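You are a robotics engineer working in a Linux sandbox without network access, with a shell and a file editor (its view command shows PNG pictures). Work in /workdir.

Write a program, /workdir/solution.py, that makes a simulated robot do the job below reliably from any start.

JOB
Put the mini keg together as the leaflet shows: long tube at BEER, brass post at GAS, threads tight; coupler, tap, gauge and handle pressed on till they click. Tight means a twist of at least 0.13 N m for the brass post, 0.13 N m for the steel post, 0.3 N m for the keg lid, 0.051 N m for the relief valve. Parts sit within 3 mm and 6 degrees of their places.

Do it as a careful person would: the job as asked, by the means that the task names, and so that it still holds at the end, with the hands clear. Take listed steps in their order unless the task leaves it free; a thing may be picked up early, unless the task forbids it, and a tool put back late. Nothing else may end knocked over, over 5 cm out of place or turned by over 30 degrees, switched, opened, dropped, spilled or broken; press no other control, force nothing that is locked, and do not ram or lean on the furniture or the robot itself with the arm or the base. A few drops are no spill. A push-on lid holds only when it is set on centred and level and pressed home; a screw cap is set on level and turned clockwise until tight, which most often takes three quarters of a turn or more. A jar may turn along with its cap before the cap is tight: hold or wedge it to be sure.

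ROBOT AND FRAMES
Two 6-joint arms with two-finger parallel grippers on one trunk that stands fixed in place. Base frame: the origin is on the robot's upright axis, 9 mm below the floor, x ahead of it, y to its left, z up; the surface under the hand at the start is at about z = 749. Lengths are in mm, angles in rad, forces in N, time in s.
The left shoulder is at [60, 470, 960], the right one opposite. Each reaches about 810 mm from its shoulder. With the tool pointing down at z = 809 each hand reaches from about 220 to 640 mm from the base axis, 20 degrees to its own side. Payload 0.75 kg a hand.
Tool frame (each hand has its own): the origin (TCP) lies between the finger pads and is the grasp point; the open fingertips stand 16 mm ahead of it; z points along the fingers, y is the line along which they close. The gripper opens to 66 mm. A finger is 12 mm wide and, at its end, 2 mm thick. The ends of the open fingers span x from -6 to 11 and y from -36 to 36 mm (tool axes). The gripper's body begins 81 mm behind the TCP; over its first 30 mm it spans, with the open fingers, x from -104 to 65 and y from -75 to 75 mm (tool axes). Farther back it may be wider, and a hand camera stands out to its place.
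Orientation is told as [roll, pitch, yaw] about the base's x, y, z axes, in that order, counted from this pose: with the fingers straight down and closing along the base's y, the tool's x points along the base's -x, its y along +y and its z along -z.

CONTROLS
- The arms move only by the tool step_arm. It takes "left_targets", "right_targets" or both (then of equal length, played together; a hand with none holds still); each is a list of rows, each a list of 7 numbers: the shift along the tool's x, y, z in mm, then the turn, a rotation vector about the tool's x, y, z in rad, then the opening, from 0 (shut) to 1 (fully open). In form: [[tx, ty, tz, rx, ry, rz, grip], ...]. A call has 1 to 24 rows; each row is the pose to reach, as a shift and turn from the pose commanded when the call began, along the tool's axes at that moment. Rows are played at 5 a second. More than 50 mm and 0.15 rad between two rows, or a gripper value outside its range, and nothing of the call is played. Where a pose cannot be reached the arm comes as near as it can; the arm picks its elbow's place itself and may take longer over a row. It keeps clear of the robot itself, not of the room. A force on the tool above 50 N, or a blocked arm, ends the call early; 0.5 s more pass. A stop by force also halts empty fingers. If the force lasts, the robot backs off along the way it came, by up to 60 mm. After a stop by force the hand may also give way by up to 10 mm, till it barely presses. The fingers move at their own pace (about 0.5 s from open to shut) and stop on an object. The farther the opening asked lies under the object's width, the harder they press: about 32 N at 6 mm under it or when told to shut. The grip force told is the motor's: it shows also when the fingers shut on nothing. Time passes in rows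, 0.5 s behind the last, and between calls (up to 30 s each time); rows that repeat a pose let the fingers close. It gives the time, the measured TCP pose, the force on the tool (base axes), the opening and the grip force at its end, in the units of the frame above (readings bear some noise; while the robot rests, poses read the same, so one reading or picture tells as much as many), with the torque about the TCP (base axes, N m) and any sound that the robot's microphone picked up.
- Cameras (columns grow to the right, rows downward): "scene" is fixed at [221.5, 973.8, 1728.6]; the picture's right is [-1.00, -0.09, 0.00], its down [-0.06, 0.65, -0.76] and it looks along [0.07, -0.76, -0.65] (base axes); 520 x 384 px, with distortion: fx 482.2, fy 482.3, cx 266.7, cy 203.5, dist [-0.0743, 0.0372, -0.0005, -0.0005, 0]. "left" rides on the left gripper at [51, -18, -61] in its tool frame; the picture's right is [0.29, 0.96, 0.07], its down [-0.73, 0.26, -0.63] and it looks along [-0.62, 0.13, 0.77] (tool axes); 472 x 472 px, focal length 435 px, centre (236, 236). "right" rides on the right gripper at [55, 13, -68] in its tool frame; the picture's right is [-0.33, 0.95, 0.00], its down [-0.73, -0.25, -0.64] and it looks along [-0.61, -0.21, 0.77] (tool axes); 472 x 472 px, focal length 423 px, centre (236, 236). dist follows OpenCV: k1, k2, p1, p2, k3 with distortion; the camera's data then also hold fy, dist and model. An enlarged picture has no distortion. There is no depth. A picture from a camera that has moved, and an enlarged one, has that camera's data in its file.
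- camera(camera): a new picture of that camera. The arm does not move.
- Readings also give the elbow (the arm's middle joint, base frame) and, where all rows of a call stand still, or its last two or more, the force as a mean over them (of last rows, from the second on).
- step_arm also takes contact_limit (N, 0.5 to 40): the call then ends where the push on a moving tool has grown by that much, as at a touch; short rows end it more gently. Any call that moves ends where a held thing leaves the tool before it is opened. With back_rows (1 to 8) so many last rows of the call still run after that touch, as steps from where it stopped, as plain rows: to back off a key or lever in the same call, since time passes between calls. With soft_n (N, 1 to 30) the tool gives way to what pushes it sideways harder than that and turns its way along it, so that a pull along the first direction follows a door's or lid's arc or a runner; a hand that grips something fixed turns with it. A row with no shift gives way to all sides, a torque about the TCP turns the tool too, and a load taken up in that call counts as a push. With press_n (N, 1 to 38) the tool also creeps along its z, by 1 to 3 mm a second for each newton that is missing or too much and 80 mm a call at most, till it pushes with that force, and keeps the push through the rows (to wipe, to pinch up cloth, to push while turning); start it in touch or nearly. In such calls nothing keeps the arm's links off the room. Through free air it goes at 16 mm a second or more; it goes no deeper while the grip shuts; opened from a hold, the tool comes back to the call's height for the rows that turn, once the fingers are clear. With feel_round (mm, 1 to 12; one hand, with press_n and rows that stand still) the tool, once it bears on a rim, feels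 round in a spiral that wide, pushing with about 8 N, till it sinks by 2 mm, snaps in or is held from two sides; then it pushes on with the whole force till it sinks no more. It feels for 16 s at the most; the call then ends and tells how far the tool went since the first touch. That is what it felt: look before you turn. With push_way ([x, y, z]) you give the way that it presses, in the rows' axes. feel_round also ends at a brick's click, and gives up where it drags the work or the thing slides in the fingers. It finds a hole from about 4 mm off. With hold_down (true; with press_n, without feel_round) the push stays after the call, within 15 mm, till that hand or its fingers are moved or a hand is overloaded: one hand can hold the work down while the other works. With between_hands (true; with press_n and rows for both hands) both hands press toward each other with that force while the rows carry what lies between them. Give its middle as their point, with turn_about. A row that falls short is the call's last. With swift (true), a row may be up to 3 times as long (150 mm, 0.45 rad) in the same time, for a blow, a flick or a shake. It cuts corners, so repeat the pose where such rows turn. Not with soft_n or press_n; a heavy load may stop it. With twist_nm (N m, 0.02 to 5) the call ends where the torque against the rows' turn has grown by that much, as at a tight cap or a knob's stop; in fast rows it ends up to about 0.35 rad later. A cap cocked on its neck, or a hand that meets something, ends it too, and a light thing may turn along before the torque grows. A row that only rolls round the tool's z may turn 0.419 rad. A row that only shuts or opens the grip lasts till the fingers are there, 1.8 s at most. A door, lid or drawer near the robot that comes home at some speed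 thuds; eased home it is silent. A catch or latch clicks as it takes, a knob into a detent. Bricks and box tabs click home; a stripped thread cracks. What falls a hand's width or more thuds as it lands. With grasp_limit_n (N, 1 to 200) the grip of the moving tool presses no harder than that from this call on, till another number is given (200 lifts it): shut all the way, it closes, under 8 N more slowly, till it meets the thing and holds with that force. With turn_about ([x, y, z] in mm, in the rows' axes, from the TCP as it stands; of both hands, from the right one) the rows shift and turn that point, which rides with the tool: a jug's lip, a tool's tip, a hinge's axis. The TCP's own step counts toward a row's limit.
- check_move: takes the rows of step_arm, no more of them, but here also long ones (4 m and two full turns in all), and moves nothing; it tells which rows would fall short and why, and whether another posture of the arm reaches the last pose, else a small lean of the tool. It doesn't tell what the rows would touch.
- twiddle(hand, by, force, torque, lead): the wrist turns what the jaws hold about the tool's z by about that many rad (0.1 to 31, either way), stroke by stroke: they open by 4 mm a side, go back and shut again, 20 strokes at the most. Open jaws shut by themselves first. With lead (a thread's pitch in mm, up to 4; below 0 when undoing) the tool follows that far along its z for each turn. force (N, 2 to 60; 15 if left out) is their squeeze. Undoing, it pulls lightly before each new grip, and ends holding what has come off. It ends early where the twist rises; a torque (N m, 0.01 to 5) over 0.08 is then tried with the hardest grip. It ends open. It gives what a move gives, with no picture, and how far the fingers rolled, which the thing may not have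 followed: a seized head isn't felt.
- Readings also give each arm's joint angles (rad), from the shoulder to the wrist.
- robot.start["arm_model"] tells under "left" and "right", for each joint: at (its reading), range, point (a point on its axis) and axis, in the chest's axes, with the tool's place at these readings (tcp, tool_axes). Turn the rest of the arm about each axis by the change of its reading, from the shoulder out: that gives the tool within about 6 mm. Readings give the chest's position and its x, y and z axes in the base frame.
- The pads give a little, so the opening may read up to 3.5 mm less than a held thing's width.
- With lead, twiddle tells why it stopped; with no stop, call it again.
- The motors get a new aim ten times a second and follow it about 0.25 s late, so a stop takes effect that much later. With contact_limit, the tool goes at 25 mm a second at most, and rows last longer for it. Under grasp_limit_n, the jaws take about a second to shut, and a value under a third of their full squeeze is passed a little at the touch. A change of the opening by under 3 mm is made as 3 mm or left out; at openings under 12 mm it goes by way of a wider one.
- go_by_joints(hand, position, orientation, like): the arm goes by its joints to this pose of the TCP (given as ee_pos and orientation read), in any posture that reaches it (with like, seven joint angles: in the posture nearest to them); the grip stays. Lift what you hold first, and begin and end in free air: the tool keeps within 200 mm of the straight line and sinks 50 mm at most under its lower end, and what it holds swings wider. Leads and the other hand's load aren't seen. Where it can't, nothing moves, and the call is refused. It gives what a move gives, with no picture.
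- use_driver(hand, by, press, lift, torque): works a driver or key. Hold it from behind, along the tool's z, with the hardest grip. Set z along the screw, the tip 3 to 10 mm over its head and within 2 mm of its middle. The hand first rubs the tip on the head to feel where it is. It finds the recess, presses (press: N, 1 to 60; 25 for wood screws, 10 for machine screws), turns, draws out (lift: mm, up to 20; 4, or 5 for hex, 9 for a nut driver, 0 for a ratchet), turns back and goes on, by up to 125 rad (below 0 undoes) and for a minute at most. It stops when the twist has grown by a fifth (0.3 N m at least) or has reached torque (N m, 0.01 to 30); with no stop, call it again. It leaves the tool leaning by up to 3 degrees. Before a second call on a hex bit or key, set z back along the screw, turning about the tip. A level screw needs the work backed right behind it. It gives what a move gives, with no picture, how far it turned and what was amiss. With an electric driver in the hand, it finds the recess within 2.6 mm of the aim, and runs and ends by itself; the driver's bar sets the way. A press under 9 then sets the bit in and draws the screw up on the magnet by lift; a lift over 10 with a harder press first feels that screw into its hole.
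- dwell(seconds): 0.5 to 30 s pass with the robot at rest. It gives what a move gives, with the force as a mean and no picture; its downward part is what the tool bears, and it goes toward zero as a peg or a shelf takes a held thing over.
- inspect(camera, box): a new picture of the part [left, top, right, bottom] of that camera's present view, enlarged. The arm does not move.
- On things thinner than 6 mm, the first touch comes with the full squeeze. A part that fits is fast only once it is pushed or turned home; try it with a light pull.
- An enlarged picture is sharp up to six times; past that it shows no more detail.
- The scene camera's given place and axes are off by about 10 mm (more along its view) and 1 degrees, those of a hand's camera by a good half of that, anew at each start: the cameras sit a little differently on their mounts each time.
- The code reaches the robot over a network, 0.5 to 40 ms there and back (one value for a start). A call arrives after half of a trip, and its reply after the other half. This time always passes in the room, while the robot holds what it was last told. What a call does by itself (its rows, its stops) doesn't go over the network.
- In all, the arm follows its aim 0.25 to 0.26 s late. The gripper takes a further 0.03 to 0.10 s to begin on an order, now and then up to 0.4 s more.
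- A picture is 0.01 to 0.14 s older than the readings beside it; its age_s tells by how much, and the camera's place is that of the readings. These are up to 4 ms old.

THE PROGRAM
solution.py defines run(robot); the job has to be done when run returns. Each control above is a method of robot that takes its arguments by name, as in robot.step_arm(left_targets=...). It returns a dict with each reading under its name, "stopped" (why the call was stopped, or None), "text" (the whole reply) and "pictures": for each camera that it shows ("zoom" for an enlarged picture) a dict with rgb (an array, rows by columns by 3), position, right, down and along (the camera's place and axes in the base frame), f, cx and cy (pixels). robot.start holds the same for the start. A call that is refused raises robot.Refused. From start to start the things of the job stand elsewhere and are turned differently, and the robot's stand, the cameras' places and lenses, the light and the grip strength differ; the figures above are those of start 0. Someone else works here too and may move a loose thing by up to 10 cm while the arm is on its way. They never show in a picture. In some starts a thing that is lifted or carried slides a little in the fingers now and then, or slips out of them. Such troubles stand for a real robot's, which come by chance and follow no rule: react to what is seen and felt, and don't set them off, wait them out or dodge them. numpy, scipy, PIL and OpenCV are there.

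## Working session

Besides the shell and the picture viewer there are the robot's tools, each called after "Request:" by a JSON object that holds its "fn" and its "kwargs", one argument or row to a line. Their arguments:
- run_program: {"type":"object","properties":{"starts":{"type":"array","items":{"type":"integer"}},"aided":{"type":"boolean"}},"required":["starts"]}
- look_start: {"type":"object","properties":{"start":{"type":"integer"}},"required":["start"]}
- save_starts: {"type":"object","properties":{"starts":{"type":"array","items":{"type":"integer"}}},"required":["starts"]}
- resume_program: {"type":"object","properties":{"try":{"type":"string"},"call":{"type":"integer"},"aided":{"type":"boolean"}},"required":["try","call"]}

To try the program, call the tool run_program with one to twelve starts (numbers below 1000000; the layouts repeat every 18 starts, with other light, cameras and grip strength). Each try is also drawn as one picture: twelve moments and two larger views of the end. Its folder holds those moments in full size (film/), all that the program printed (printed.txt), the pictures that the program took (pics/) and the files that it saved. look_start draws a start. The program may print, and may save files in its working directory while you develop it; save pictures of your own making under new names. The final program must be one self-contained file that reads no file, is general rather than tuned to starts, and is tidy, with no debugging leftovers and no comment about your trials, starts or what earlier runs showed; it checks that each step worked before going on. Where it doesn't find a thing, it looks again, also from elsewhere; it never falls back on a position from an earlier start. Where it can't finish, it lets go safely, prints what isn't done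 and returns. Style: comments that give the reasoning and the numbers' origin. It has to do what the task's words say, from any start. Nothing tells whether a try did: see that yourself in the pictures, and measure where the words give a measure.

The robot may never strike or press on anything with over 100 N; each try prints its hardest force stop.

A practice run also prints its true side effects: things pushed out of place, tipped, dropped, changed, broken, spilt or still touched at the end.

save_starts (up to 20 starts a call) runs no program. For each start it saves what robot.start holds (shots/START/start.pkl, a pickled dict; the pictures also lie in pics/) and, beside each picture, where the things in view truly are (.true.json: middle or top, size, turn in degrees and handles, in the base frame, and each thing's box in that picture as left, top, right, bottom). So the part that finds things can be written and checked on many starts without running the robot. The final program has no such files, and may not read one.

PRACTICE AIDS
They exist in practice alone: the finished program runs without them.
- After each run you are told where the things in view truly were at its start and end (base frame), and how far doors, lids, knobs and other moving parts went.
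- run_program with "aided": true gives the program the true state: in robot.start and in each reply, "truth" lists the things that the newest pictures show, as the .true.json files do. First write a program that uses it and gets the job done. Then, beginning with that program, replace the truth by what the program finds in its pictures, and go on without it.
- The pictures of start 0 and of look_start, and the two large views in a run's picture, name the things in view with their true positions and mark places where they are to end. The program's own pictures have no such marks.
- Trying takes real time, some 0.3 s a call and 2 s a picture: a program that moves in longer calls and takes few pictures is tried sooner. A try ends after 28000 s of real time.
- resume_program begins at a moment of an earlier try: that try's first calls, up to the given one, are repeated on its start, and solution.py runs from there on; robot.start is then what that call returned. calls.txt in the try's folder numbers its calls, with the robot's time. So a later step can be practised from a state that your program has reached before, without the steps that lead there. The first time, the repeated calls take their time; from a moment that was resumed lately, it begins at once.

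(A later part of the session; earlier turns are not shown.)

Request:
{"fn": "run_program", "kwargs": {
  "starts": [136,138,139,140,141,142,143,144,145,146,147,148],
  "aided": false
}}

```text
start 136: the program ran to its end; ended at 2184 s after 1581 calls; force stops 0; side effects: none; picture: runs/073_start136/film.png
truly, at the start (base frame, mm): mini keg middle [551.0, 38.0, 819.0], turned -84.0 degrees; short gas tube middle [654.0, 258.0, 756.0], turned 96.0 degrees; poppet middle [475.0, 321.0, 771.0], turned -2.0 degrees; long dip tube middle [434.0, 428.0, 814.0], turned 130.0 degrees; poppet middle [495.0, 268.0, 771.0], turned 150.0 degrees; lid seal middle [561.0, -157.0, 753.0], turned -79.0 degrees; brass post middle [294.0, 98.0, 744.0], turned 99.0 degrees; gas coupler middle [343.0, -303.0, 745.0], turned 148.0 degrees; steel post middle [409.0, 164.0, 744.0], turned 109.0 degrees; beer tap middle [492.0, -304.0, 743.0], turned -75.0 degrees; keg lid middle [331.0, 321.0, 745.0], turned 20.0 degrees; relief valve middle [355.0, 242.0, 742.0], turned 115.0 degrees; pressure gauge middle [355.0, -193.0, 741.0], turned 164.0 degrees; tap handle middle [398.0, -85.0, 743.0], turned -59.0 degrees; tube rack middle [465.0, 345.0, 748.0], turned -69.0 degrees; drying board middle [576.0, -229.0, 742.0], turned -79.0 degrees
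truly, at the end (base frame, mm): mini keg middle [330.0, 12.0, 819.0], turned -86.0 degrees; short gas tube middle [325.0, 80.0, 878.0], turned -178.0 degrees; poppet middle [325.0, 80.0, 910.0], turned -67.0 degrees; poppet middle [334.0, -57.0, 910.0], turned -95.0 degrees; lid seal middle [330.0, 12.0, 890.0], turned -45.0 degrees; brass post middle [325.0, 80.0, 908.0], turned 92.0 degrees; gas coupler middle [318.0, 79.0, 935.0], turned -84.0 degrees; steel post middle [335.0, -57.0, 908.0], turned -59.0 degrees; beer tap middle [317.0, -58.0, 935.0], turned -87.0 degrees; keg lid middle [330.0, 12.0, 906.0], turned -38.0 degrees; relief valve middle [330.0, 12.0, 925.0], turned -121.0 degrees; pressure gauge middle [325.0, 80.0, 982.0], turned -85.0 degrees; tap handle middle [335.0, -57.0, 987.0], turned -65.0 degrees; tube rack middle [464.0, 346.0, 748.0], turned -69.0 degrees
The keg is put together.

start 138: the program ran to its end; ended at 2098 s after 1445 calls; force stops 0; side effects: none; picture: runs/073_start138/film.png
truly, at the start (base frame, mm): mini keg middle [384.0, -101.0, 819.0], turned 55.0 degrees; short gas tube middle [558.0, 210.0, 759.0], turned -65.0 degrees; poppet middle [461.0, 186.0, 773.0], turned 15.0 degrees; long dip tube middle [443.0, 293.0, 814.0], turned -152.0 degrees; poppet middle [470.0, 132.0, 773.0], turned -146.0 degrees; lid seal middle [501.0, -263.0, 756.0], turned -89.0 degrees; brass post middle [440.0, 415.0, 747.0], turned -178.0 degrees; gas coupler middle [614.0, 4.0, 749.0], turned 3.0 degrees; steel post middle [303.0, 91.0, 747.0], turned -178.0 degrees; beer tap middle [418.0, -464.0, 746.0], turned -29.0 degrees; keg lid middle [316.0, 194.0, 749.0], turned -114.0 degrees; relief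 valve middle [357.0, 100.0, 746.0], turned 27.0 degrees; pressure gauge middle [577.0, -267.0, 745.0], turned 41.0 degrees; tap handle middle [435.0, -365.0, 746.0], turned -166.0 degrees; tube rack middle [457.0, 210.0, 751.0], turned -80.0 degrees; drying board middle [502.0, -332.0, 746.0], turned -89.0 degrees
truly, at the end (base frame, mm): mini keg middle [288.0, -99.0, 819.0], turned 26.0 degrees; short gas tube middle [229.0, -127.0, 875.0], turned -4.0 degrees; poppet middle [229.0, -127.0, 906.0], turned -61.0 degrees; long dip tube middle [347.0, -70.0, 824.0], turned -170.0 degrees; poppet middle [347.0, -70.0, 906.0], turned -60.0 degrees; lid seal middle [288.0, -99.0, 887.0], turned -3.0 degrees; brass post middle [229.0, -127.0, 904.0], turned 21.0 degrees; gas coupler middle [232.0, -133.0, 930.0], turned 28.0 degrees; steel post middle [347.0, -70.0, 904.0], turned -54.0 degrees; beer tap middle [354.0, -85.0, 930.0], turned 25.0 degrees; keg lid middle [288.0, -99.0, 902.0], turned -169.0 degrees; relief valve middle [288.0, -99.0, 921.0], turned 9.0 degrees; pressure gauge middle [229.0, -127.0, 974.0], turned 26.0 degrees; tap handle middle [347.0, -70.0, 979.0], turned 138.0 degrees; drying board middle [502.0, -332.0, 746.0], turned -89.0 degrees; tube rack middle [455.0, 212.0, 751.0], turned -81.0 degrees
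The keg is put together.

start 139: the program ran to its end; ended at 2316 s after 1621 calls; force stops 0; side effects: none; picture: runs/073_start139/film.png
truly, at the start (base frame, mm): mini keg middle [500.0, -13.0, 820.0], turned -86.0 degrees; short gas tube middle [559.0, 367.0, 761.0], turned -42.0 degrees; poppet middle [546.0, 193.0, 775.0], turned -139.0 degrees; long dip tube middle [537.0, 299.0, 815.0], turned 98.0 degrees; poppet middle [550.0, 141.0, 775.0], turned -53.0 degrees; lid seal middle [508.0, -264.0, 759.0], turned -86.0 degrees; brass post middle [470.0, 130.0, 749.0], turned -62.0 degrees; gas coupler middle [405.0, -178.0, 751.0], turned -76.0 degrees; steel post middle [444.0, 244.0, 749.0], turned -141.0 degrees; beer tap middle [323.0, -319.0, 749.0], turned 77.0 degrees; keg lid middle [366.0, 159.0, 751.0], turned -62.0 degrees; relief valve middle [318.0, -1.0, 748.0], turned -163.0 degrees; pressure gauge middle [566.0, -160.0, 748.0], turned -54.0 degrees; tap handle middle [604.0, -289.0, 749.0], turned 9.0 degrees; tube rack middle [544.0, 217.0, 753.0], turned -85.0 degrees; drying board middle [512.0, -331.0, 748.0], turned -86.0 degrees
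truly, at the end (base frame, mm): mini keg middle [335.0, -29.0, 820.0], turned -92.0 degrees; poppet middle [337.0, 34.0, 904.0], turned 158.0 degrees; poppet middle [334.0, -93.0, 904.0], turned -70.0 degrees; lid seal middle [336.0, -29.0, 885.0], turned -101.0 degrees; brass post middle [337.0, 35.0, 902.0], turned 112.0 degrees; gas coupler middle [330.0, 35.0, 926.0], turned -92.0 degrees; steel post middle [334.0, -92.0, 902.0], turned -129.0 degrees; beer tap middle [317.0, -91.0, 926.0], turned -92.0 degrees; keg lid middle [335.0, -29.0, 900.0], turned 147.0 degrees; relief valve middle [335.0, -29.0, 918.0], turned -53.0 degrees; pressure gauge middle [337.0, 35.0, 970.0], turned -91.0 degrees; tap handle middle [334.0, -92.0, 975.0], turned -55.0 degrees; drying board middle [512.0, -331.0, 748.0], turned -86.0 degrees
The keg is put together.

start 140: the program ran to its end; ended at 2142 s after 1514 calls; force stops 0; side effects: none; picture: runs/073_start140/film.png
truly, at the start (base frame, mm): mini keg middle [474.0, -4.0, 823.0], turned 145.0 degrees; short gas tube middle [696.0, 150.0, 757.0], turned 121.0 degrees; poppet middle [529.0, 264.0, 772.0], turned -90.0 degrees; long dip tube middle [548.0, 382.0, 817.0], turned 147.0 degrees; poppet middle [519.0, 206.0, 772.0], turned -149.0 degrees; lid seal middle [607.0, -226.0, 754.0], turned -92.0 degrees; brass post middle [301.0, 129.0, 744.0], turned 137.0 degrees; gas coupler middle [475.0, -228.0, 746.0], turned 128.0 degrees; steel post middle [341.0, 239.0, 744.0], turned 140.0 degrees; beer tap middle [395.0, -278.0, 743.0], turned 172.0 degrees; keg lid middle [373.0, 435.0, 745.0], turned 124.0 degrees; relief valve middle [415.0, 152.0, 742.0], turned 162.0 degrees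; pressure gauge middle [381.0, -363.0, 742.0], turned -86.0 degrees; tap handle middle [630.0, -115.0, 743.0], turned 113.0 degrees
truly, at the end (base frame, mm): mini keg middle [373.0, -39.0, 823.0], turned 114.0 degrees; short gas tube middle [403.0, -104.0, 884.0], turned 141.0 degrees; poppet middle [344.0, 26.0, 917.0], turned -95.0 degrees; poppet middle [402.0, -104.0, 917.0], turned 161.0 degrees; lid seal middle [373.0, -39.0, 897.0], turned -52.0 degrees; brass post middle [402.0, -104.0, 915.0], turned 163.0 degrees; gas coupler middle [409.0, -101.0, 943.0], turned 114.0 degrees; steel post middle [344.0, 26.0, 915.0], turned 103.0 degrees; beer tap middle [360.0, 34.0, 943.0], turned 114.0 degrees; keg lid middle [373.0, -39.0, 913.0], turned 27.0 degrees; relief valve middle [373.0, -39.0, 933.0], turned -71.0 degrees; pressure gauge middle [402.0, -104.0, 992.0], turned 112.0 degrees; tap handle middle [344.0, 26.0, 997.0], turned 167.0 degrees; tube rack middle [532.0, 291.0, 748.0], turned -100.0 degrees
The keg is put together.

start 141: the program ran to its end; ended at 2679 s after 1808 calls; force stops 0; side effects: none; picture: runs/073_start141/film.png
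truly, at the start (base frame, mm): mini keg middle [473.0, 62.0, 821.0], turned -8.0 degrees; short gas tube middle [631.0, 314.0, 759.0], turned -110.0 degrees; poppet middle [513.0, 311.0, 773.0], turned 12.0 degrees; long dip tube middle [513.0, 424.0, 816.0], turned -59.0 degrees; poppet middle [513.0, 254.0, 773.0], turned -123.0 degrees; lid seal middle [408.0, -233.0, 756.0], turned -71.0 degrees; brass post middle [437.0, 374.0, 746.0], turned -4.0 degrees; gas coupler middle [323.0, 54.0, 748.0], turned 179.0 degrees; steel post middle [320.0, 127.0, 746.0], turned -78.0 degrees; beer tap middle [307.0, -81.0, 745.0], turned 152.0 degrees; keg lid middle [283.0, 402.0, 747.0], turned -110.0 degrees; relief valve middle [263.0, 313.0, 744.0], turned -70.0 degrees; pressure gauge middle [449.0, -339.0, 754.0], turned 74.0 degrees; tap handle middle [533.0, -100.0, 745.0], turned -127.0 degrees; tube rack middle [513.0, 337.0, 750.0], turned -90.0 degrees; drying board middle [431.0, -302.0, 745.0], turned -71.0 degrees
truly, at the end (base frame, mm): mini keg middle [300.0, 104.0, 821.0], turned -23.0 degrees; short gas tube middle [237.0, 131.0, 879.0], turned 179.0 degrees; poppet middle [361.0, 78.0, 911.0], turned -98.0 degrees; long dip tube middle [361.0, 78.0, 826.0], turned -98.0 degrees; poppet middle [237.0, 130.0, 911.0], turned -145.0 degrees; lid seal middle [299.0, 104.0, 891.0], turned -170.0 degrees; brass post middle [237.0, 131.0, 909.0], turned -99.0 degrees; gas coupler middle [235.0, 124.0, 935.0], turned -22.0 degrees; steel post middle [362.0, 77.0, 909.0], turned 6.0 degrees; beer tap middle [355.0, 62.0, 935.0], turned -24.0 degrees; keg lid middle [300.0, 104.0, 907.0], turned 64.0 degrees; relief valve middle [300.0, 104.0, 926.0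], turned -149.0 degrees; pressure gauge middle [237.0, 131.0, 982.0], turned -23.0 degrees; tap handle middle [362.0, 77.0, 987.0], turned -47.0 degrees; drying board middle [431.0, -302.0, 745.0], turned -71.0 degrees; tube rack middle [511.0, 337.0, 750.0], turned -90.0 degrees
The keg is put together.

start 142: the program ran to its end; ended at 2250 s after 1595 calls; force stops 0; side effects: none; picture: runs/073_start142/film.png
truly, at the start (base frame, mm): mini keg middle [439.0, -92.0, 820.0], turned 65.0 degrees; short gas tube middle [624.0, 132.0, 762.0], turned 104.0 degrees; poppet middle [485.0, 219.0, 776.0], turned -142.0 degrees; long dip tube middle [481.0, 326.0, 816.0], turned -169.0 degrees; poppet middle [488.0, 166.0, 776.0], turned -42.0 degrees; lid seal middle [450.0, -287.0, 759.0], turned -95.0 degrees; brass post middle [347.0, 156.0, 750.0], turned 33.0 degrees; gas coupler middle [326.0, -268.0, 752.0], turned -104.0 degrees; steel post middle [453.0, 100.0, 750.0], turned -164.0 degrees; beer tap middle [557.0, -360.0, 749.0], turned -37.0 degrees; keg lid middle [258.0, 311.0, 751.0], turned -162.0 degrees; relief valve middle [297.0, 40.0, 748.0], turned -52.0 degrees; pressure gauge middle [249.0, -250.0, 748.0], turned 82.0 degrees; tap handle middle [406.0, -518.0, 749.0], turned -41.0 degrees; tube rack middle [484.0, 244.0, 754.0], turned -87.0 degrees; drying board middle [444.0, -354.0, 749.0], turned -95.0 degrees
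truly, at the end (base frame, mm): mini keg middle [288.0, -18.0, 820.0], turned 63.0 degrees; short gas tube middle [259.0, -75.0, 875.0], turned -170.0 degrees; poppet middle [318.0, 38.0, 905.0], turned -154.0 degrees; long dip tube middle [317.0, 39.0, 825.0], turned 147.0 degrees; poppet middle [259.0, -75.0, 905.0], turned -59.0 degrees; brass post middle [259.0, -75.0, 903.0], turned 27.0 degrees; gas coupler middle [265.0, -78.0, 928.0], turned 62.0 degrees; steel post middle [317.0, 39.0, 903.0], turned -92.0 degrees; beer tap middle [332.0, 31.0, 928.0], turned 63.0 degrees; keg lid middle [288.0, -18.0, 901.0], turned -75.0 degrees; relief valve middle [288.0, -18.0, 919.0], turned 120.0 degrees; pressure gauge middle [259.0, -75.0, 972.0], turned 64.0 degrees; tap handle middle [317.0, 39.0, 976.0], turned -157.0 degrees; drying board middle [444.0, -354.0, 749.0], turned -95.0 degrees; tube rack middle [481.0, 245.0, 754.0], turned -89.0 degrees
The keg is put together.

start 143: the program ran to its end; ended at 2011 s after 1394 calls; force stops 0; side effects: none; picture: runs/073_start143/film.png
truly, at the start (base frame, mm): mini keg middle [486.0, -59.0, 816.0], turned -70.0 degrees; short gas tube middle [453.0, 254.0, 757.0], turned 21.0 degrees; poppet middle [378.0, 196.0, 770.0], turned 7.0 degrees; long dip tube middle [336.0, 295.0, 811.0], turned 179.0 degrees; poppet middle [399.0, 146.0, 770.0], turned 92.0 degrees; lid seal middle [587.0, -281.0, 754.0], turned -37.0 degrees; brass post middle [409.0, 42.0, 745.0], turned -149.0 degrees; gas coupler middle [605.0, -159.0, 746.0], turned -20.0 degrees; steel post middle [358.0, 88.0, 745.0], turned -123.0 degrees; beer tap middle [392.0, -204.0, 744.0], turned 132.0 degrees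; keg lid middle [204.0, 123.0, 746.0], turned 102.0 degrees; relief valve middle [602.0, 85.0, 743.0], turned -101.0 degrees; pressure gauge middle [475.0, -360.0, 743.0], turned -161.0 degrees; tap handle middle [495.0, -317.0, 744.0], turned -135.0 degrees; tube rack middle [369.0, 218.0, 748.0], turned -67.0 degrees
truly, at the end (base frame, mm): mini keg middle [296.0, -32.0, 816.0], turned -75.0 degrees; short gas tube middle [279.0, 30.0, 871.0], turned -8.0 degrees; poppet middle [311.0, -95.0, 901.0], turned 10.0 degrees; long dip tube middle [312.0, -94.0, 821.0], turned 180.0 degrees; poppet middle [279.0, 30.0, 901.0], turned 63.0 degrees; lid seal middle [295.0, -32.0, 883.0], turned -20.0 degrees; brass post middle [279.0, 31.0, 900.0], turned -37.0 degrees; gas coupler middle [273.0, 28.0, 925.0], turned -67.0 degrees; steel post middle [312.0, -94.0, 900.0], turned -51.0 degrees; beer tap middle [392.0, -204.0, 744.0], turned 132.0 degrees; keg lid middle [296.0, -32.0, 898.0], turned -130.0 degrees; relief valve middle [296.0, -32.0, 916.0], turned 150.0 degrees; pressure gauge middle [475.0, -360.0, 743.0], turned -161.0 degrees; tap handle middle [495.0, -317.0, 744.0], turned -135.0 degrees; tube rack middle [368.0, 218.0, 748.0], turned -67.0 degrees
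Gave up: the coupler does not point as it should. Not done: coupler, tap, gauge, handle.

start 144: the program ran to its end; ended at 2093 s after 1464 calls; force stops 0; side effects: none; picture: runs/073_start144/film.png
truly, at the start (base frame, mm): mini keg middle [440.0, -117.0, 830.0], turned -115.0 degrees; short gas tube middle [617.0, 46.0, 772.0], turned -85.0 degrees; poppet middle [507.0, 101.0, 785.0], turned 74.0 degrees; long dip tube middle [471.0, 200.0, 825.0], turned -150.0 degrees; poppet middle [525.0, 52.0, 785.0], turned 25.0 degrees; lid seal middle [447.0, -370.0, 769.0], turned -97.0 degrees; brass post middle [279.0, 132.0, 760.0], turned -163.0 degrees; gas coupler middle [519.0, -444.0, 761.0], turned 103.0 degrees; steel post middle [264.0, 30.0, 760.0], turned 171.0 degrees; beer tap middle [270.0, -130.0, 759.0], turned 132.0 degrees; keg lid middle [285.0, 212.0, 761.0], turned 82.0 degrees; relief valve middle [448.0, 286.0, 758.0], turned -124.0 degrees; pressure gauge middle [558.0, -328.0, 758.0], turned 26.0 degrees; tap handle middle [383.0, -335.0, 759.0], turned 155.0 degrees; tube rack middle [499.0, 124.0, 764.0], turned -70.0 degrees; drying board middle [438.0, -436.0, 759.0], turned -97.0 degrees
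truly, at the end (base frame, mm): mini keg middle [291.0, -131.0, 830.0], turned -160.0 degrees; short gas tube middle [350.0, -109.0, 884.0], turned -35.0 degrees; poppet middle [350.0, -109.0, 913.0], turned -41.0 degrees; long dip tube middle [233.0, -153.0, 834.0], turned -74.0 degrees; poppet middle [233.0, -153.0, 913.0], turned -89.0 degrees; lid seal middle [291.0, -131.0, 895.0], turned -119.0 degrees; brass post middle [351.0, -109.0, 911.0], turned -172.0 degrees; gas coupler middle [348.0, -103.0, 936.0], turned -158.0 degrees; steel post middle [232.0, -153.0, 911.0], turned -97.0 degrees; beer tap middle [227.0, -138.0, 936.0], turned -159.0 degrees; keg lid middle [291.0, -131.0, 910.0], turned -45.0 degrees; relief valve middle [291.0, -131.0, 927.0], turned 53.0 degrees; pressure gauge middle [351.0, -109.0, 979.0], turned -160.0 degrees; tap handle middle [232.0, -153.0, 984.0], turned -49.0 degrees; drying board middle [438.0, -436.0, 759.0], turned -97.0 degrees
The keg is put together.

start 145: the program ran to its end; ended at 2010 s after 1378 calls; force stops 0; side effects: none; picture: runs/073_start145/film.png
truly, at the start (base frame, mm): mini keg middle [402.0, -98.0, 826.0], turned -84.0 degrees; poppet middle [585.0, 1.0, 778.0], turned -24.0 degrees; long dip tube middle [574.0, 113.0, 821.0], turned 50.0 degrees; poppet middle [591.0, -55.0, 778.0], turned 49.0 degrees; lid seal middle [477.0, -346.0, 761.0], turned -91.0 degrees; brass post middle [378.0, 120.0, 751.0], turned 166.0 degrees; gas coupler middle [390.0, -596.0, 753.0], turned -70.0 degrees; steel post middle [285.0, 48.0, 751.0], turned -103.0 degrees; beer tap middle [266.0, -339.0, 750.0], turned 38.0 degrees; keg lid middle [420.0, 279.0, 753.0], turned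 59.0 degrees; relief valve middle [406.0, 55.0, 750.0], turned 114.0 degrees; pressure gauge middle [549.0, -478.0, 749.0], turned -138.0 degrees; tap handle middle [268.0, -444.0, 750.0], turned -78.0 degrees; drying board middle [476.0, -418.0, 750.0], turned -91.0 degrees; mini keg leaflet middle [725.0, -459.0, 878.0], turned -84.0 degrees
truly, at the end (base frame, mm): mini keg middle [316.0, -125.0, 826.0], turned -157.0 degrees; lid seal middle [316.0, -124.0, 897.0], turned 22.0 degrees; gas coupler middle [376.0, -92.0, 941.0], turned -157.0 degrees; steel post middle [253.0, -151.0, 914.0], turned -44.0 degrees; beer tap middle [247.0, -135.0, 941.0], turned -158.0 degrees; keg lid middle [316.0, -125.0, 912.0], turned 166.0 degrees; relief valve middle [316.0, -125.0, 931.0], turned 177.0 degrees; pressure gauge middle [379.0, -99.0, 987.0], turned -157.0 degrees; tap handle middle [253.0, -151.0, 992.0], turned -30.0 degrees; drying board middle [476.0, -418.0, 750.0], turned -91.0 degrees
The keg is put together.

start 146: the program ran to its end; ended at 2318 s after 1686 calls; force stops 0; side effects: none; picture: runs/073_start146/film.png
truly, at the start (base frame, mm): mini keg middle [411.0, -19.0, 812.0], turned -140.0 degrees; short gas tube middle [456.0, 328.0, 758.0], turned -140.0 degrees; poppet middle [445.0, 277.0, 768.0], turned 98.0 degrees; long dip tube middle [467.0, 380.0, 807.0], turned 155.0 degrees; poppet middle [434.0, 225.0, 768.0], turned 94.0 degrees; lid seal middle [506.0, -168.0, 751.0], turned -94.0 degrees; brass post middle [352.0, 130.0, 742.0], turned -147.0 degrees; gas coupler middle [253.0, -197.0, 744.0], turned 154.0 degrees; steel post middle [297.0, 156.0, 742.0], turned -178.0 degrees; beer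 tap middle [297.0, -329.0, 742.0], turned -23.0 degrees; relief valve middle [521.0, -306.0, 750.0], turned -67.0 degrees; pressure gauge middle [270.0, 281.0, 740.0], turned -55.0 degrees; tap handle middle [490.0, -416.0, 741.0], turned -20.0 degrees; tube rack middle [450.0, 300.0, 746.0], turned -102.0 degrees; drying board middle [501.0, -235.0, 741.0], turned -94.0 degrees
truly, at the end (base frame, mm): mini keg middle [288.0, 43.0, 812.0], turned 178.0 degrees; short gas tube middle [351.0, 41.0, 866.0], turned 29.0 degrees; poppet middle [351.0, 40.0, 896.0], turned -70.0 degrees; long dip tube middle [225.0, 45.0, 817.0], turned 153.0 degrees; poppet middle [225.0, 45.0, 896.0], turned 103.0 degrees; lid seal middle [288.0, 42.0, 878.0], turned -82.0 degrees; brass post middle [351.0, 41.0, 894.0], turned 98.0 degrees; gas coupler middle [351.0, 47.0, 919.0], turned 179.0 degrees; steel post middle [225.0, 44.0, 894.0], turned -170.0 degrees; beer tap middle [225.0, 61.0, 919.0], turned 178.0 degrees; keg lid middle [288.0, 43.0, 892.0], turned 46.0 degrees; relief valve middle [288.0, 43.0, 910.0], turned 95.0 degrees; pressure gauge middle [351.0, 41.0, 962.0], turned 178.0 degrees; tap handle middle [225.0, 44.0, 967.0], turned -143.0 degrees; tube rack middle [448.0, 300.0, 746.0], turned -102.0 degrees; drying board middle [501.0, -235.0, 741.0], turned -94.0 degrees
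The keg is put together.

start 147: the program ran to its end; ended at 2276 s after 1564 calls; force stops 0; side effects: none; picture: runs/073_start147/film.png
truly, at the start (base frame, mm): mini keg middle [530.0, 7.0, 839.0], turned 52.0 degrees; short gas tube middle [607.0, 233.0, 774.0], turned -171.0 degrees; poppet middle [523.0, 223.0, 789.0], turned -32.0 degrees; long dip tube middle [530.0, 341.0, 833.0], turned 154.0 degrees; poppet middle [520.0, 164.0, 789.0], turned -31.0 degrees; lid seal middle [497.0, -219.0, 771.0], turned -77.0 degrees; brass post middle [322.0, 40.0, 760.0], turned -82.0 degrees; gas coupler middle [644.0, -375.0, 762.0], turned -92.0 degrees; steel post middle [344.0, 253.0, 760.0], turned -81.0 degrees; beer tap middle [322.0, -139.0, 760.0], turned -30.0 degrees; keg lid middle [539.0, 455.0, 762.0], turned 109.0 degrees; relief valve middle [394.0, 242.0, 759.0], turned -60.0 degrees; pressure gauge middle [384.0, -234.0, 758.0], turned -19.0 degrees; tap handle middle [448.0, -377.0, 760.0], turned -122.0 degrees; tube rack middle [525.0, 250.0, 765.0], turned -93.0 degrees; drying board middle [514.0, -292.0, 759.0], turned -77.0 degrees
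truly, at the end (base frame, mm): mini keg middle [334.0, 19.0, 839.0], turned 65.0 degrees; short gas tube middle [305.0, -45.0, 899.0], turned -100.0 degrees; poppet middle [364.0, 83.0, 932.0], turned -58.0 degrees; long dip tube middle [363.0, 83.0, 844.0], turned 114.0 degrees; poppet middle [305.0, -46.0, 932.0], turned -56.0 degrees; lid seal middle [333.0, 18.0, 912.0], turned -42.0 degrees; brass post middle [304.0, -45.0, 930.0], turned -85.0 degrees; gas coupler middle [311.0, -48.0, 958.0], turned 65.0 degrees; steel post middle [363.0, 83.0, 930.0], turned 92.0 degrees; beer tap middle [379.0, 76.0, 958.0], turned 65.0 degrees; keg lid middle [334.0, 19.0, 928.0], turned -41.0 degrees; relief valve middle [334.0, 19.0, 948.0], turned -159.0 degrees; pressure gauge middle [304.0, -45.0, 1006.0], turned 66.0 degrees; tap handle middle [363.0, 83.0, 1013.0], turned 71.0 degrees; drying board middle [514.0, -292.0, 759.0], turned -77.0 degrees; tube rack middle [524.0, 250.0, 765.0], turned -94.0 degrees
Gave up: the right arm has no free way. Not done: handle.

start 148: the program ran to its end; ended at 1970 s after 1374 calls; force stops 0; side effects: none; picture: runs/073_start148/film.png
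truly, at the start (base frame, mm): mini keg middle [507.0, 42.0, 814.0], turned -4.0 degrees; short gas tube middle [546.0, 306.0, 754.0], turned -67.0 degrees; poppet middle [493.0, 278.0, 768.0], turned -135.0 degrees; long dip tube middle [463.0, 382.0, 809.0], turned -6.0 degrees; poppet middle [508.0, 226.0, 768.0], turned 69.0 degrees; lid seal middle [487.0, -159.0, 751.0], turned -88.0 degrees; brass post middle [400.0, 331.0, 742.0], turned 146.0 degrees; gas coupler middle [459.0, -402.0, 744.0], turned -2.0 degrees; steel post middle [326.0, 141.0, 742.0], turned -68.0 degrees; beer tap middle [581.0, -226.0, 741.0], turned 83.0 degrees; keg lid middle [289.0, 404.0, 744.0], turned 165.0 degrees; relief valve middle [437.0, 480.0, 741.0], turned 175.0 degrees; pressure gauge middle [565.0, -409.0, 740.0], turned -141.0 degrees; tap handle middle [415.0, -266.0, 741.0], turned -58.0 degrees; drying board middle [489.0, -228.0, 741.0], turned -88.0 degrees; tube rack middle [486.0, 302.0, 746.0], turned -74.0 degrees
truly, at the end (base frame, mm): mini keg middle [290.0, -61.0, 814.0], turned -5.0 degrees; short gas tube middle [225.0, -56.0, 869.0], turned -125.0 degrees; poppet middle [225.0, -56.0, 900.0], turned -124.0 degrees; long dip tube middle [354.0, -67.0, 819.0], turned -28.0 degrees; poppet middle [354.0, -67.0, 900.0], turned -71.0 degrees; lid seal middle [290.0, -62.0, 881.0], turned -90.0 degrees; brass post middle [225.0, -56.0, 898.0], turned -172.0 degrees; gas coupler middle [225.0, -63.0, 923.0], turned -2.0 degrees; steel post middle [354.0, -67.0, 898.0], turned -159.0 degrees; beer tap middle [354.0, -83.0, 923.0], turned -2.0 degrees; keg lid middle [290.0, -61.0, 896.0], turned 41.0 degrees; relief valve middle [290.0, -61.0, 914.0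], turned 9.0 degrees; pressure gauge middle [225.0, -56.0, 968.0], turned -5.0 degrees; tap handle middle [354.0, -67.0, 972.0], turned -101.0 degrees; tube rack middle [484.0, 303.0, 746.0], turned -74.0 degrees; drying board middle [489.0, -228.0, 741.0], turned -88.0 degrees
The keg is put together.
```

```bash
cd /workdir; cat src/72*
```

```text
# ---------------------------------------------------------------------------
# Screwing parts tight and pressing them home.
# ---------------------------------------------------------------------------
def tighten(arm, needed, weight):
    """Turn on in small steps. Gives 2 if the thread came to its end under well over the needed twist, 1 if
    the hand went on turning under more than that twist, as when the pads slip or the keg turns along, and else 0.

    The reading includes about 0.05 N m of the wrist's own friction.
    """
    arm.relax()
    pace = 0.008 + 0.04 * needed  # finer for a small thread, which might strip
    start, twists = arm.tool, np.zeros(int(0.5 / pace))  # those of the last half radian
    for step, angle in enumerate(np.arange(0.02, 1.2, pace), 1):
        # Bearing down steadies the keg, so long as the fingers don't slide down the part.
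        force = min(2 * step, weight) * ramp(start[2, 3] - arm.tool[2, 3], 3.8, 2.5)
        arm.bear(start @ turned_about(np.eye(4), rz(angle), PINCH), PINCH, force)
        twists = np.r_[twists[1:], arm.twist]
        log("   tighten", step, difference(arm.tool, start), arm.force, arm.twist, arm.width)
        if max(sorted(twists)[-2], max(twists) - 0.05) > 1.6 * needed + 0.11:  # one reading alone may be noise
            return 2
        if np.median(twists) > needed + 0.08:
            return 1
    return 0


def screw(room, part):
    """Run a part down its thread, nearly a turn to the stroke, with the wrist's axis right over it; then tighten it."""
    seat, (needed, force, *holds) = part.seat, THREADS[part.name]
    height = check_seat(room, part).height
    arm = arms_near(room, part.place)[0]

    def posture(tips):
        joints = arm.chain.solutions(pose(DOWN, room.seat_pose(seat, height + tips)[:3, 3] + 16 * EZ))[0]
        return np.r_[joints[:5], LOWEST[5] + 0.15]

    poised, snug, tightness, weight = False, False, 0, 40 * needed
    for stroke in range(10):
        tips, width = holds[snug]
        if not poised:
            approach(arm, arm.chain.tool(posture(tips)), posture(tips), opening_for(width * room.scale), 30)
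        arm.grip(opening_for(width * room.scale))
        # The pads' middle is beside the wrist's axis; for the last twist it is they that are centred.
        close_in(arm, arm.chain.tool(posture(tips)) @ at(-PINCH[0] * snug, 0, 0), 0.6)
        squeeze(arm, width * room.scale, part.name, SOFT_TOUCH, 200 if snug else force)
        part.fast = True
        if snug:
            tightness += tighten(arm, needed, weight)
            snug, weight = tightness > 0, min(weight + 12, 32)
        else:
            arm.bear(arm.tool, np.zeros(3), 3)  # else the thread draws the keg up off the table, and it spins along
            stopped = arm.roll(HIGHEST[5] - 0.1 - arm.joints[5], 0.3, twist_nm=0.04 + 0.2 * needed)
            snug = bool(stopped) or stroke > 3  # the threads are 2.7 to 3.5 turns long
        log("stroke", part.name, snug, tightness, arm.joints[5], arm.twist, apply(inv(room.seat_pose(seat, height + tips)), apply(arm.tool, EZ * 16)))
        let_go(arm, 30)
        if tightness > 1:
            break
        poised = refit_keg(room, [arm.look()], 4)
        if not poised:
            find_keg(room)
        height = max(height - 1.4, seat.home)
    else:
        raise Trouble(f"the {part.name} does not get tight")
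    if check_seat(room, part).height > seat.home + 1.3:
        raise Trouble(f"the {part.name} is not down its thread")


def push(room, part, top, opening, headings):
    """Set the fingertips on the top of a part. Gives the arm, its pose and the point of it that touches.

    They open along one of the headings, the earlier the better, and lean where the arm would not reach otherwise.
    """
    choices = list(itertools.product(enumerate(headings), (0, np.pi), np.arange(-0.6, 0.61, 0.1)))
    points = np.array([(3.25 + 5 * np.sign(round(lean, 2)), 0, 16) for *_, lean in choices])  # the tips' lower corner
    tools = np.array([pose(rz(angle + flip + np.pi / 2) @ DOWN @ ry(-lean), top) @ at(*-point)
                      for ((_, angle), flip, lean), point in zip(choices, points)])
    extra = np.array([0.05 * rank + 4 * abs(lean) for (rank, _), _, lean in choices])
    options = []
    for arm in room.arms:
        costs, postures = reach_costs(arm, tools, opening, 25, [part, room.keg], 0)
        best = np.argmin(costs + extra)
        options.append((costs[best] + extra[best], arm, tools[best], points[best], postures[best]))
    cost, arm, tool, point, posture = min(options, key=lambda option: option[0])
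    if not np.isfinite(cost):
        raise Trouble(f"no hand reaches the top of the {part.name}")
    log("push", part.name, arm.side, cost, np.arccos(-tool[2, 2]), posture)
    park(other_arm(arm))
    arm.opening = opening
    arm.travel(arm.reach(shifted(tool, EZ * 25), posture))
    arm.grip(opening, grasp_limit_n=200)
    arm.engaged = True
    return arm, tool, point


def turn_right(room, part):
    """Turn a part on its seat till it points as in the leaflet; the job allows 0.105 rad. Gives how it sits."""
    for attempt in range(4):
        sits = check_seat(room, part)
        if part.name not in POINTED or abs(sits.spin) < (0.1 if part.fast else 0.04 + 0.015 * attempt):
            return sits
        if not part.fast:  # one that has clicked would take the keg round with it
            pinches = [(T, width) for T, width, _, cost in list_grasps(part, room.scale) if cost < 0.2]
            part.T = drag(room, part, pinches, room.seat_pose(part.seat, sits.height))
    raise Trouble(f"the {part.name} does not point as it should")


def click_on(room, part):
    top, opening = np.multiply(PUSHES[part.name], room.scale)
    sits = turn_right(room, part)
    if not part.fast:
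        # The gauge's top is a crest along its y: fingertips that open along it lie across it.
        headings = heading(room.keg.T[:3, 1]) + np.array(sorted(SPINS[:12] - np.pi / 2, key=abs))
        arm, tool, point = push(room, part, apply(room.seat_pose(part.seat, sits.height), EZ * top), opening, headings)
        arm.aim(shifted(tool, EZ * 3), point, -EZ, 0.7)
        arm.glide(tool)
        for force in range(0, 45, 4):  # push fits take up to 28 N
            if part.fast or arm.force[2] > 40 or norm(apply(arm.tool, point) - apply(tool, point)) > 6:
                break
            arm.bear(tool, point, force)
            log("   bear", force, apply(arm.tool, point) - apply(tool, point), arm.force, part.fast)
        arm.bear(tool, point, 0)
        arm.line(shifted(tool, EZ * 25), 8, 1)
        arm.engaged = False
        turn_right(room, part)
    if not part.fast:
        raise Trouble(f"the {part.name} has not clicked")


def flatten_seal(room, part):
    """Stroke a cocked seal down the neck on both sides till it lies flat."""
    angle, neck = 0, 2 * NECK_RADIUS * room.scale
    for attempt in itertools.count():
        sits = check_seat(room, part)
        if sits.height < 1.5 and sits.tilt < 0.06:
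            return
        if attempt == 5:
            raise unseated(room, part, "hangs on the neck's rim")
        angle = heading(part.T[:3, 2]) if sits.tilt > 0.1 else angle + np.pi / 3
        top = room.seat_pose(part.seat, 5.5)[:3, 3]
        arm, tool, point = push(room, part, top, neck + 1.7, angle + np.array([0, 0.3, -0.3, 0.6, -0.6]))
        if sits.tilt > 0.32 or sits.height > 12:  # it hangs over the rim: opening fingers shove it off from inside
            arm.grip(4)
            arm.aim(shifted(tool, EZ * ((NECK_HEIGHT - 5.5) * room.scale + 1.5)), point, -EZ, 0.5)
            arm.grip(neck - 4)
            log("  spread", arm.width, neck - 4, arm.force)
            arm.grip(neck - 20)
            arm.line(shifted(tool, EZ * 25), 8)
            arm.grip(neck + 1.7)
        arm.aim(shifted(tool, EZ * 20), point, -EZ, 0.5)
        lower(arm, tool, point, 0)
        arm.line(shifted(tool, EZ * 30), 8, 1)
        arm.engaged = False


def fasten(room, part):
    if part.name in THREADS:
        screw(room, part)
    elif part.name in PUSHES:
        click_on(room, part)
    elif part.name == "seal":
        flatten_seal(room, part)
    elif check_seat(room, part).height > part.seat.home + 2:
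        raise unseated(room, part, "has not dropped home")
```

```bash
cd /workdir; cat src/80*; for s in 143 147; do ls runs/073_start$s/pics | tail -1; tail -170 runs/073_start$s/calls.txt | awk '{printf "%s:%s ", $1,substr($4,1,2)}'; echo; done
```

```text
# ---------------------------------------------------------------------------
# The job.
# ---------------------------------------------------------------------------
TRIES = 8  # for each step


def disengage(room):
    """Get the hands off whatever they were at. A part that is still in the fingers stays there."""
    for arm in room.arms:
        if arm.held:
            arm.grip(arm.opening)
            if arm.width < 0.8:
                room.forget(arm.held)
                arm.held.in_hand = arm.held = None
        if arm.engaged and not arm.held:
            let_go(arm)
        elif arm.engaged or arm.held and arm.held.seat.entry * room.scale + room.keg.place[2] > arm.held.place[2]:
            arm.engaged = False
            arm.line(shifted(arm.tool, EZ * LIFT), 8)


def make_room(room, part):
    """Clear away the nearest neighbour of a part that no grasp gets at. The keg keeps off it from now on."""
    part.cramped = True
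    near = [other for other in room.loose if other is not part and on_table(room, other) and other.distance(part.centre) < 150]
    for other in sorted(near, key=lambda other: other.distance(part.centre)):
        with contextlib.suppress(Unreachable):
            return set_aside(room, other, lambda spots: norm(spots - part.centre) - 160)


def persist(room, step, *arguments):
    """Do a step; after trouble, tidy up, look again and try anew."""
    trouble = None
    for attempt in range(TRIES):
        room.failures = attempt
        try:
            if trouble:
                disengage(room)
                if room.parts:
                    find_keg(room)
                for arm in room.arms:
                    if arm.held and (isinstance(trouble, Lost) or attempt % 3 == 0):
                        set_aside(room, arm.held)
                if isinstance(trouble, Unreachable) and room.at_work:
                    make_room(room, room.at_work)
            return step(room, *arguments)
        except (Trouble, ValueError) as error:
            log("TROUBLE", error, __import__("traceback").format_exc() if not isinstance(error, Trouble) else "")
            trouble = error
    raise trouble


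def find_parts(room):
    room.parts = room.parts or [Part(seat, room.scale) for seat in SEATS]
    for _ in range(3):  # a part that is still missing then may be hidden behind the keg, and is searched for in its turn
        survey(room)
        if len(room.holders) == 2 and all(part in room.things for part in room.parts):
            break


def put_on(room, part):
    """Get a part onto its seat, unless it is there."""
    room.at_work = part
    if part in room.loose:
        for arm in room.arms:
            if arm.held not in (None, part):
                set_aside(room, arm.held)
        if room.over_seat(part) and part.in_hand is None and not part.perched:
            room.forget(part)
    if part not in room.things:  # one that slipped from the fingers may have dropped onto its seat
        room.things.append(part)
        room.fitted.append(part)
        part.T = room.seat_pose(part.seat, part.seat.loose)
        with contextlib.suppress(Trouble):
            check_seat(room, part)
    if not any(arm.held for arm in room.arms):
        place_keg(room)
    if part in room.loose:
        set_on(room, part)


def fit_up_to(room, last):
    """Fit a part, and before it any earlier one that has come off again."""
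    for number, part in enumerate(room.parts[:room.parts.index(last) + 1]):
        if not part.done:
            put_on(room, part)
            if part.name == "brass post":  # screwing jolts the keg, so the other poppet is covered first
                put_on(room, room.parts[number + 1])
                room.at_work = part
            fasten(room, part)
            part.done = True


def withdraw(room):
    """Leave the hands empty and clear of the work."""
    with contextlib.suppress(Trouble):
        disengage(room)
    for arm in room.arms:
        with contextlib.suppress(Trouble):
            if arm.held:
                set_aside(room, arm.held)
    for arm in room.arms:
        with contextlib.suppress(Trouble):
            park(arm)


def run(robot):
    room = Room()
    for side in ("left", "right"):
        Arm(robot, side, room)
    try:
        persist(room, calibrate)
        persist(room, find_parts)
        for part in room.parts:
            persist(room, fit_up_to, part)
        print("The keg is put together.")
    except (Trouble, ValueError) as trouble:
        done = [part.seat for part in room.parts if part.done]
        print(f"Gave up: {trouble}. Not done: {', '.join(seat.name for seat in SEATS if seat not in done)}.")
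    finally:
        withdraw(room)
999_zoom.png
1225:st 1226:in 1227:in 1228:in 1229:in 1230:st 1231:st 1232:st 1233:in 1234:in 1235:in 1236:in 1237:st 1238:st 1239:in 1240:in 1241:in 1242:in 1243:st 1244:st 1245:in 1246:in 1247:in 1248:in 1249:st 1250:st 1251:go 1252:st 1253:in 1254:st 1255:st 1256:in 1257:in 1258:in 1259:in 1260:st 1261:st 1262:in 1263:in 1264:in 1265:in 1266:st 1267:st 1268:in 1269:in 1270:in 1271:in 1272:st 1273:st 1274:in 1275:in 1276:in 1277:in 1278:st 1279:st 1280:in 1281:st 1282:st 1283:in 1284:in 1285:in 1286:in 1287:st 1288:st 1289:in 1290:in 1291:in 1292:in 1293:st 1294:st 1295:in 1296:in 1297:in 1298:in 1299:st 1300:st 1301:in 1302:in 1303:in 1304:in 1305:st 1306:st 1307:in 1308:st 1309:st 1310:in 1311:in 1312:in 1313:in 1314:st 1315:st 1316:go 1317:st 1318:in 1319:in 1320:in 1321:in 1322:st 1323:st 1324:in 1325:in 1326:in 1327:in 1328:st 1329:st 1330:go 1331:st 1332:in 1333:in 1334:in 1335:in 1336:st 1337:st 1338:in 1339:st 1340:st 1341:st 1342:in 1343:in 1344:in 1345:in 1346:st 1347:st 1348:in 1349:in 1350:in 1351:in 1352:st 1353:st 1354:in 1355:in 1356:in 1357:in 1358:st 1359:st 1360:in 1361:in 1362:in 1363:in 1364:st 1365:st 1366:in 1367:st 1368:st 1369:in 1370:in 1371:in 1372:in 1373:st 1374:st 1375:st 1376:in 1377:in 1378:in 1379:in 1380:st 1381:st 1382:st 1383:in 1384:in 1385:in 1386:in 1387:st 1388:st 1389:in 1390:in 1391:in 1392:in 1393:st 1394:st 
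999_zoom.png
1395:go 1396:go 1397:go 1398:go 1399:go 1400:go 1401:go 1402:go 1403:go 1404:go 1405:go 1406:st 1407:st 1408:st 1409:st 1410:in 1411:in 1412:in 1413:in 1414:st 1415:st 1416:st 1417:go 1418:go 1419:go 1420:go 1421:go 1422:go 1423:go 1424:go 1425:go 1426:go 1427:st 1428:st 1429:st 1430:st 1431:in 1432:in 1433:in 1434:in 1435:st 1436:st 1437:in 1438:st 1439:in 1440:st 1441:in 1442:go 1443:go 1444:go 1445:go 1446:st 1447:st 1448:st 1449:st 1450:st 1451:in 1452:in 1453:in 1454:in 1455:go 1456:go 1457:go 1458:go 1459:go 1460:go 1461:in 1462:in 1463:in 1464:in 1465:go 1466:go 1467:go 1468:go 1469:in 1470:in 1471:in 1472:in 1473:go 1474:go 1475:go 1476:in 1477:in 1478:in 1479:in 1480:go 1481:st 1482:st 1483:st 1484:st 1485:st 1486:st 1487:in 1488:in 1489:in 1490:in 1491:st 1492:st 1493:st 1494:st 1495:go 1496:go 1497:go 1498:go 1499:go 1500:go 1501:go 1502:go 1503:go 1504:go 1505:st 1506:st 1507:st 1508:in 1509:in 1510:in 1511:in 1512:st 1513:st 1514:in 1515:st 1516:go 1517:st 1518:in 1519:st 1520:go 1521:st 1522:in 1523:go 1524:go 1525:go 1526:go 1527:st 1528:st 1529:st 1530:go 1531:st 1532:st 1533:in 1534:in 1535:in 1536:in 1537:go 1538:go 1539:in 1540:in 1541:in 1542:in 1543:go 1544:go 1545:go 1546:in 1547:in 1548:in 1549:in 1550:go 1551:st 1552:st 1553:st 1554:st 1555:st 1556:st 1557:in 1558:in 1559:in 1560:in 1561:st 1562:st 1563:go 1564:st 
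```

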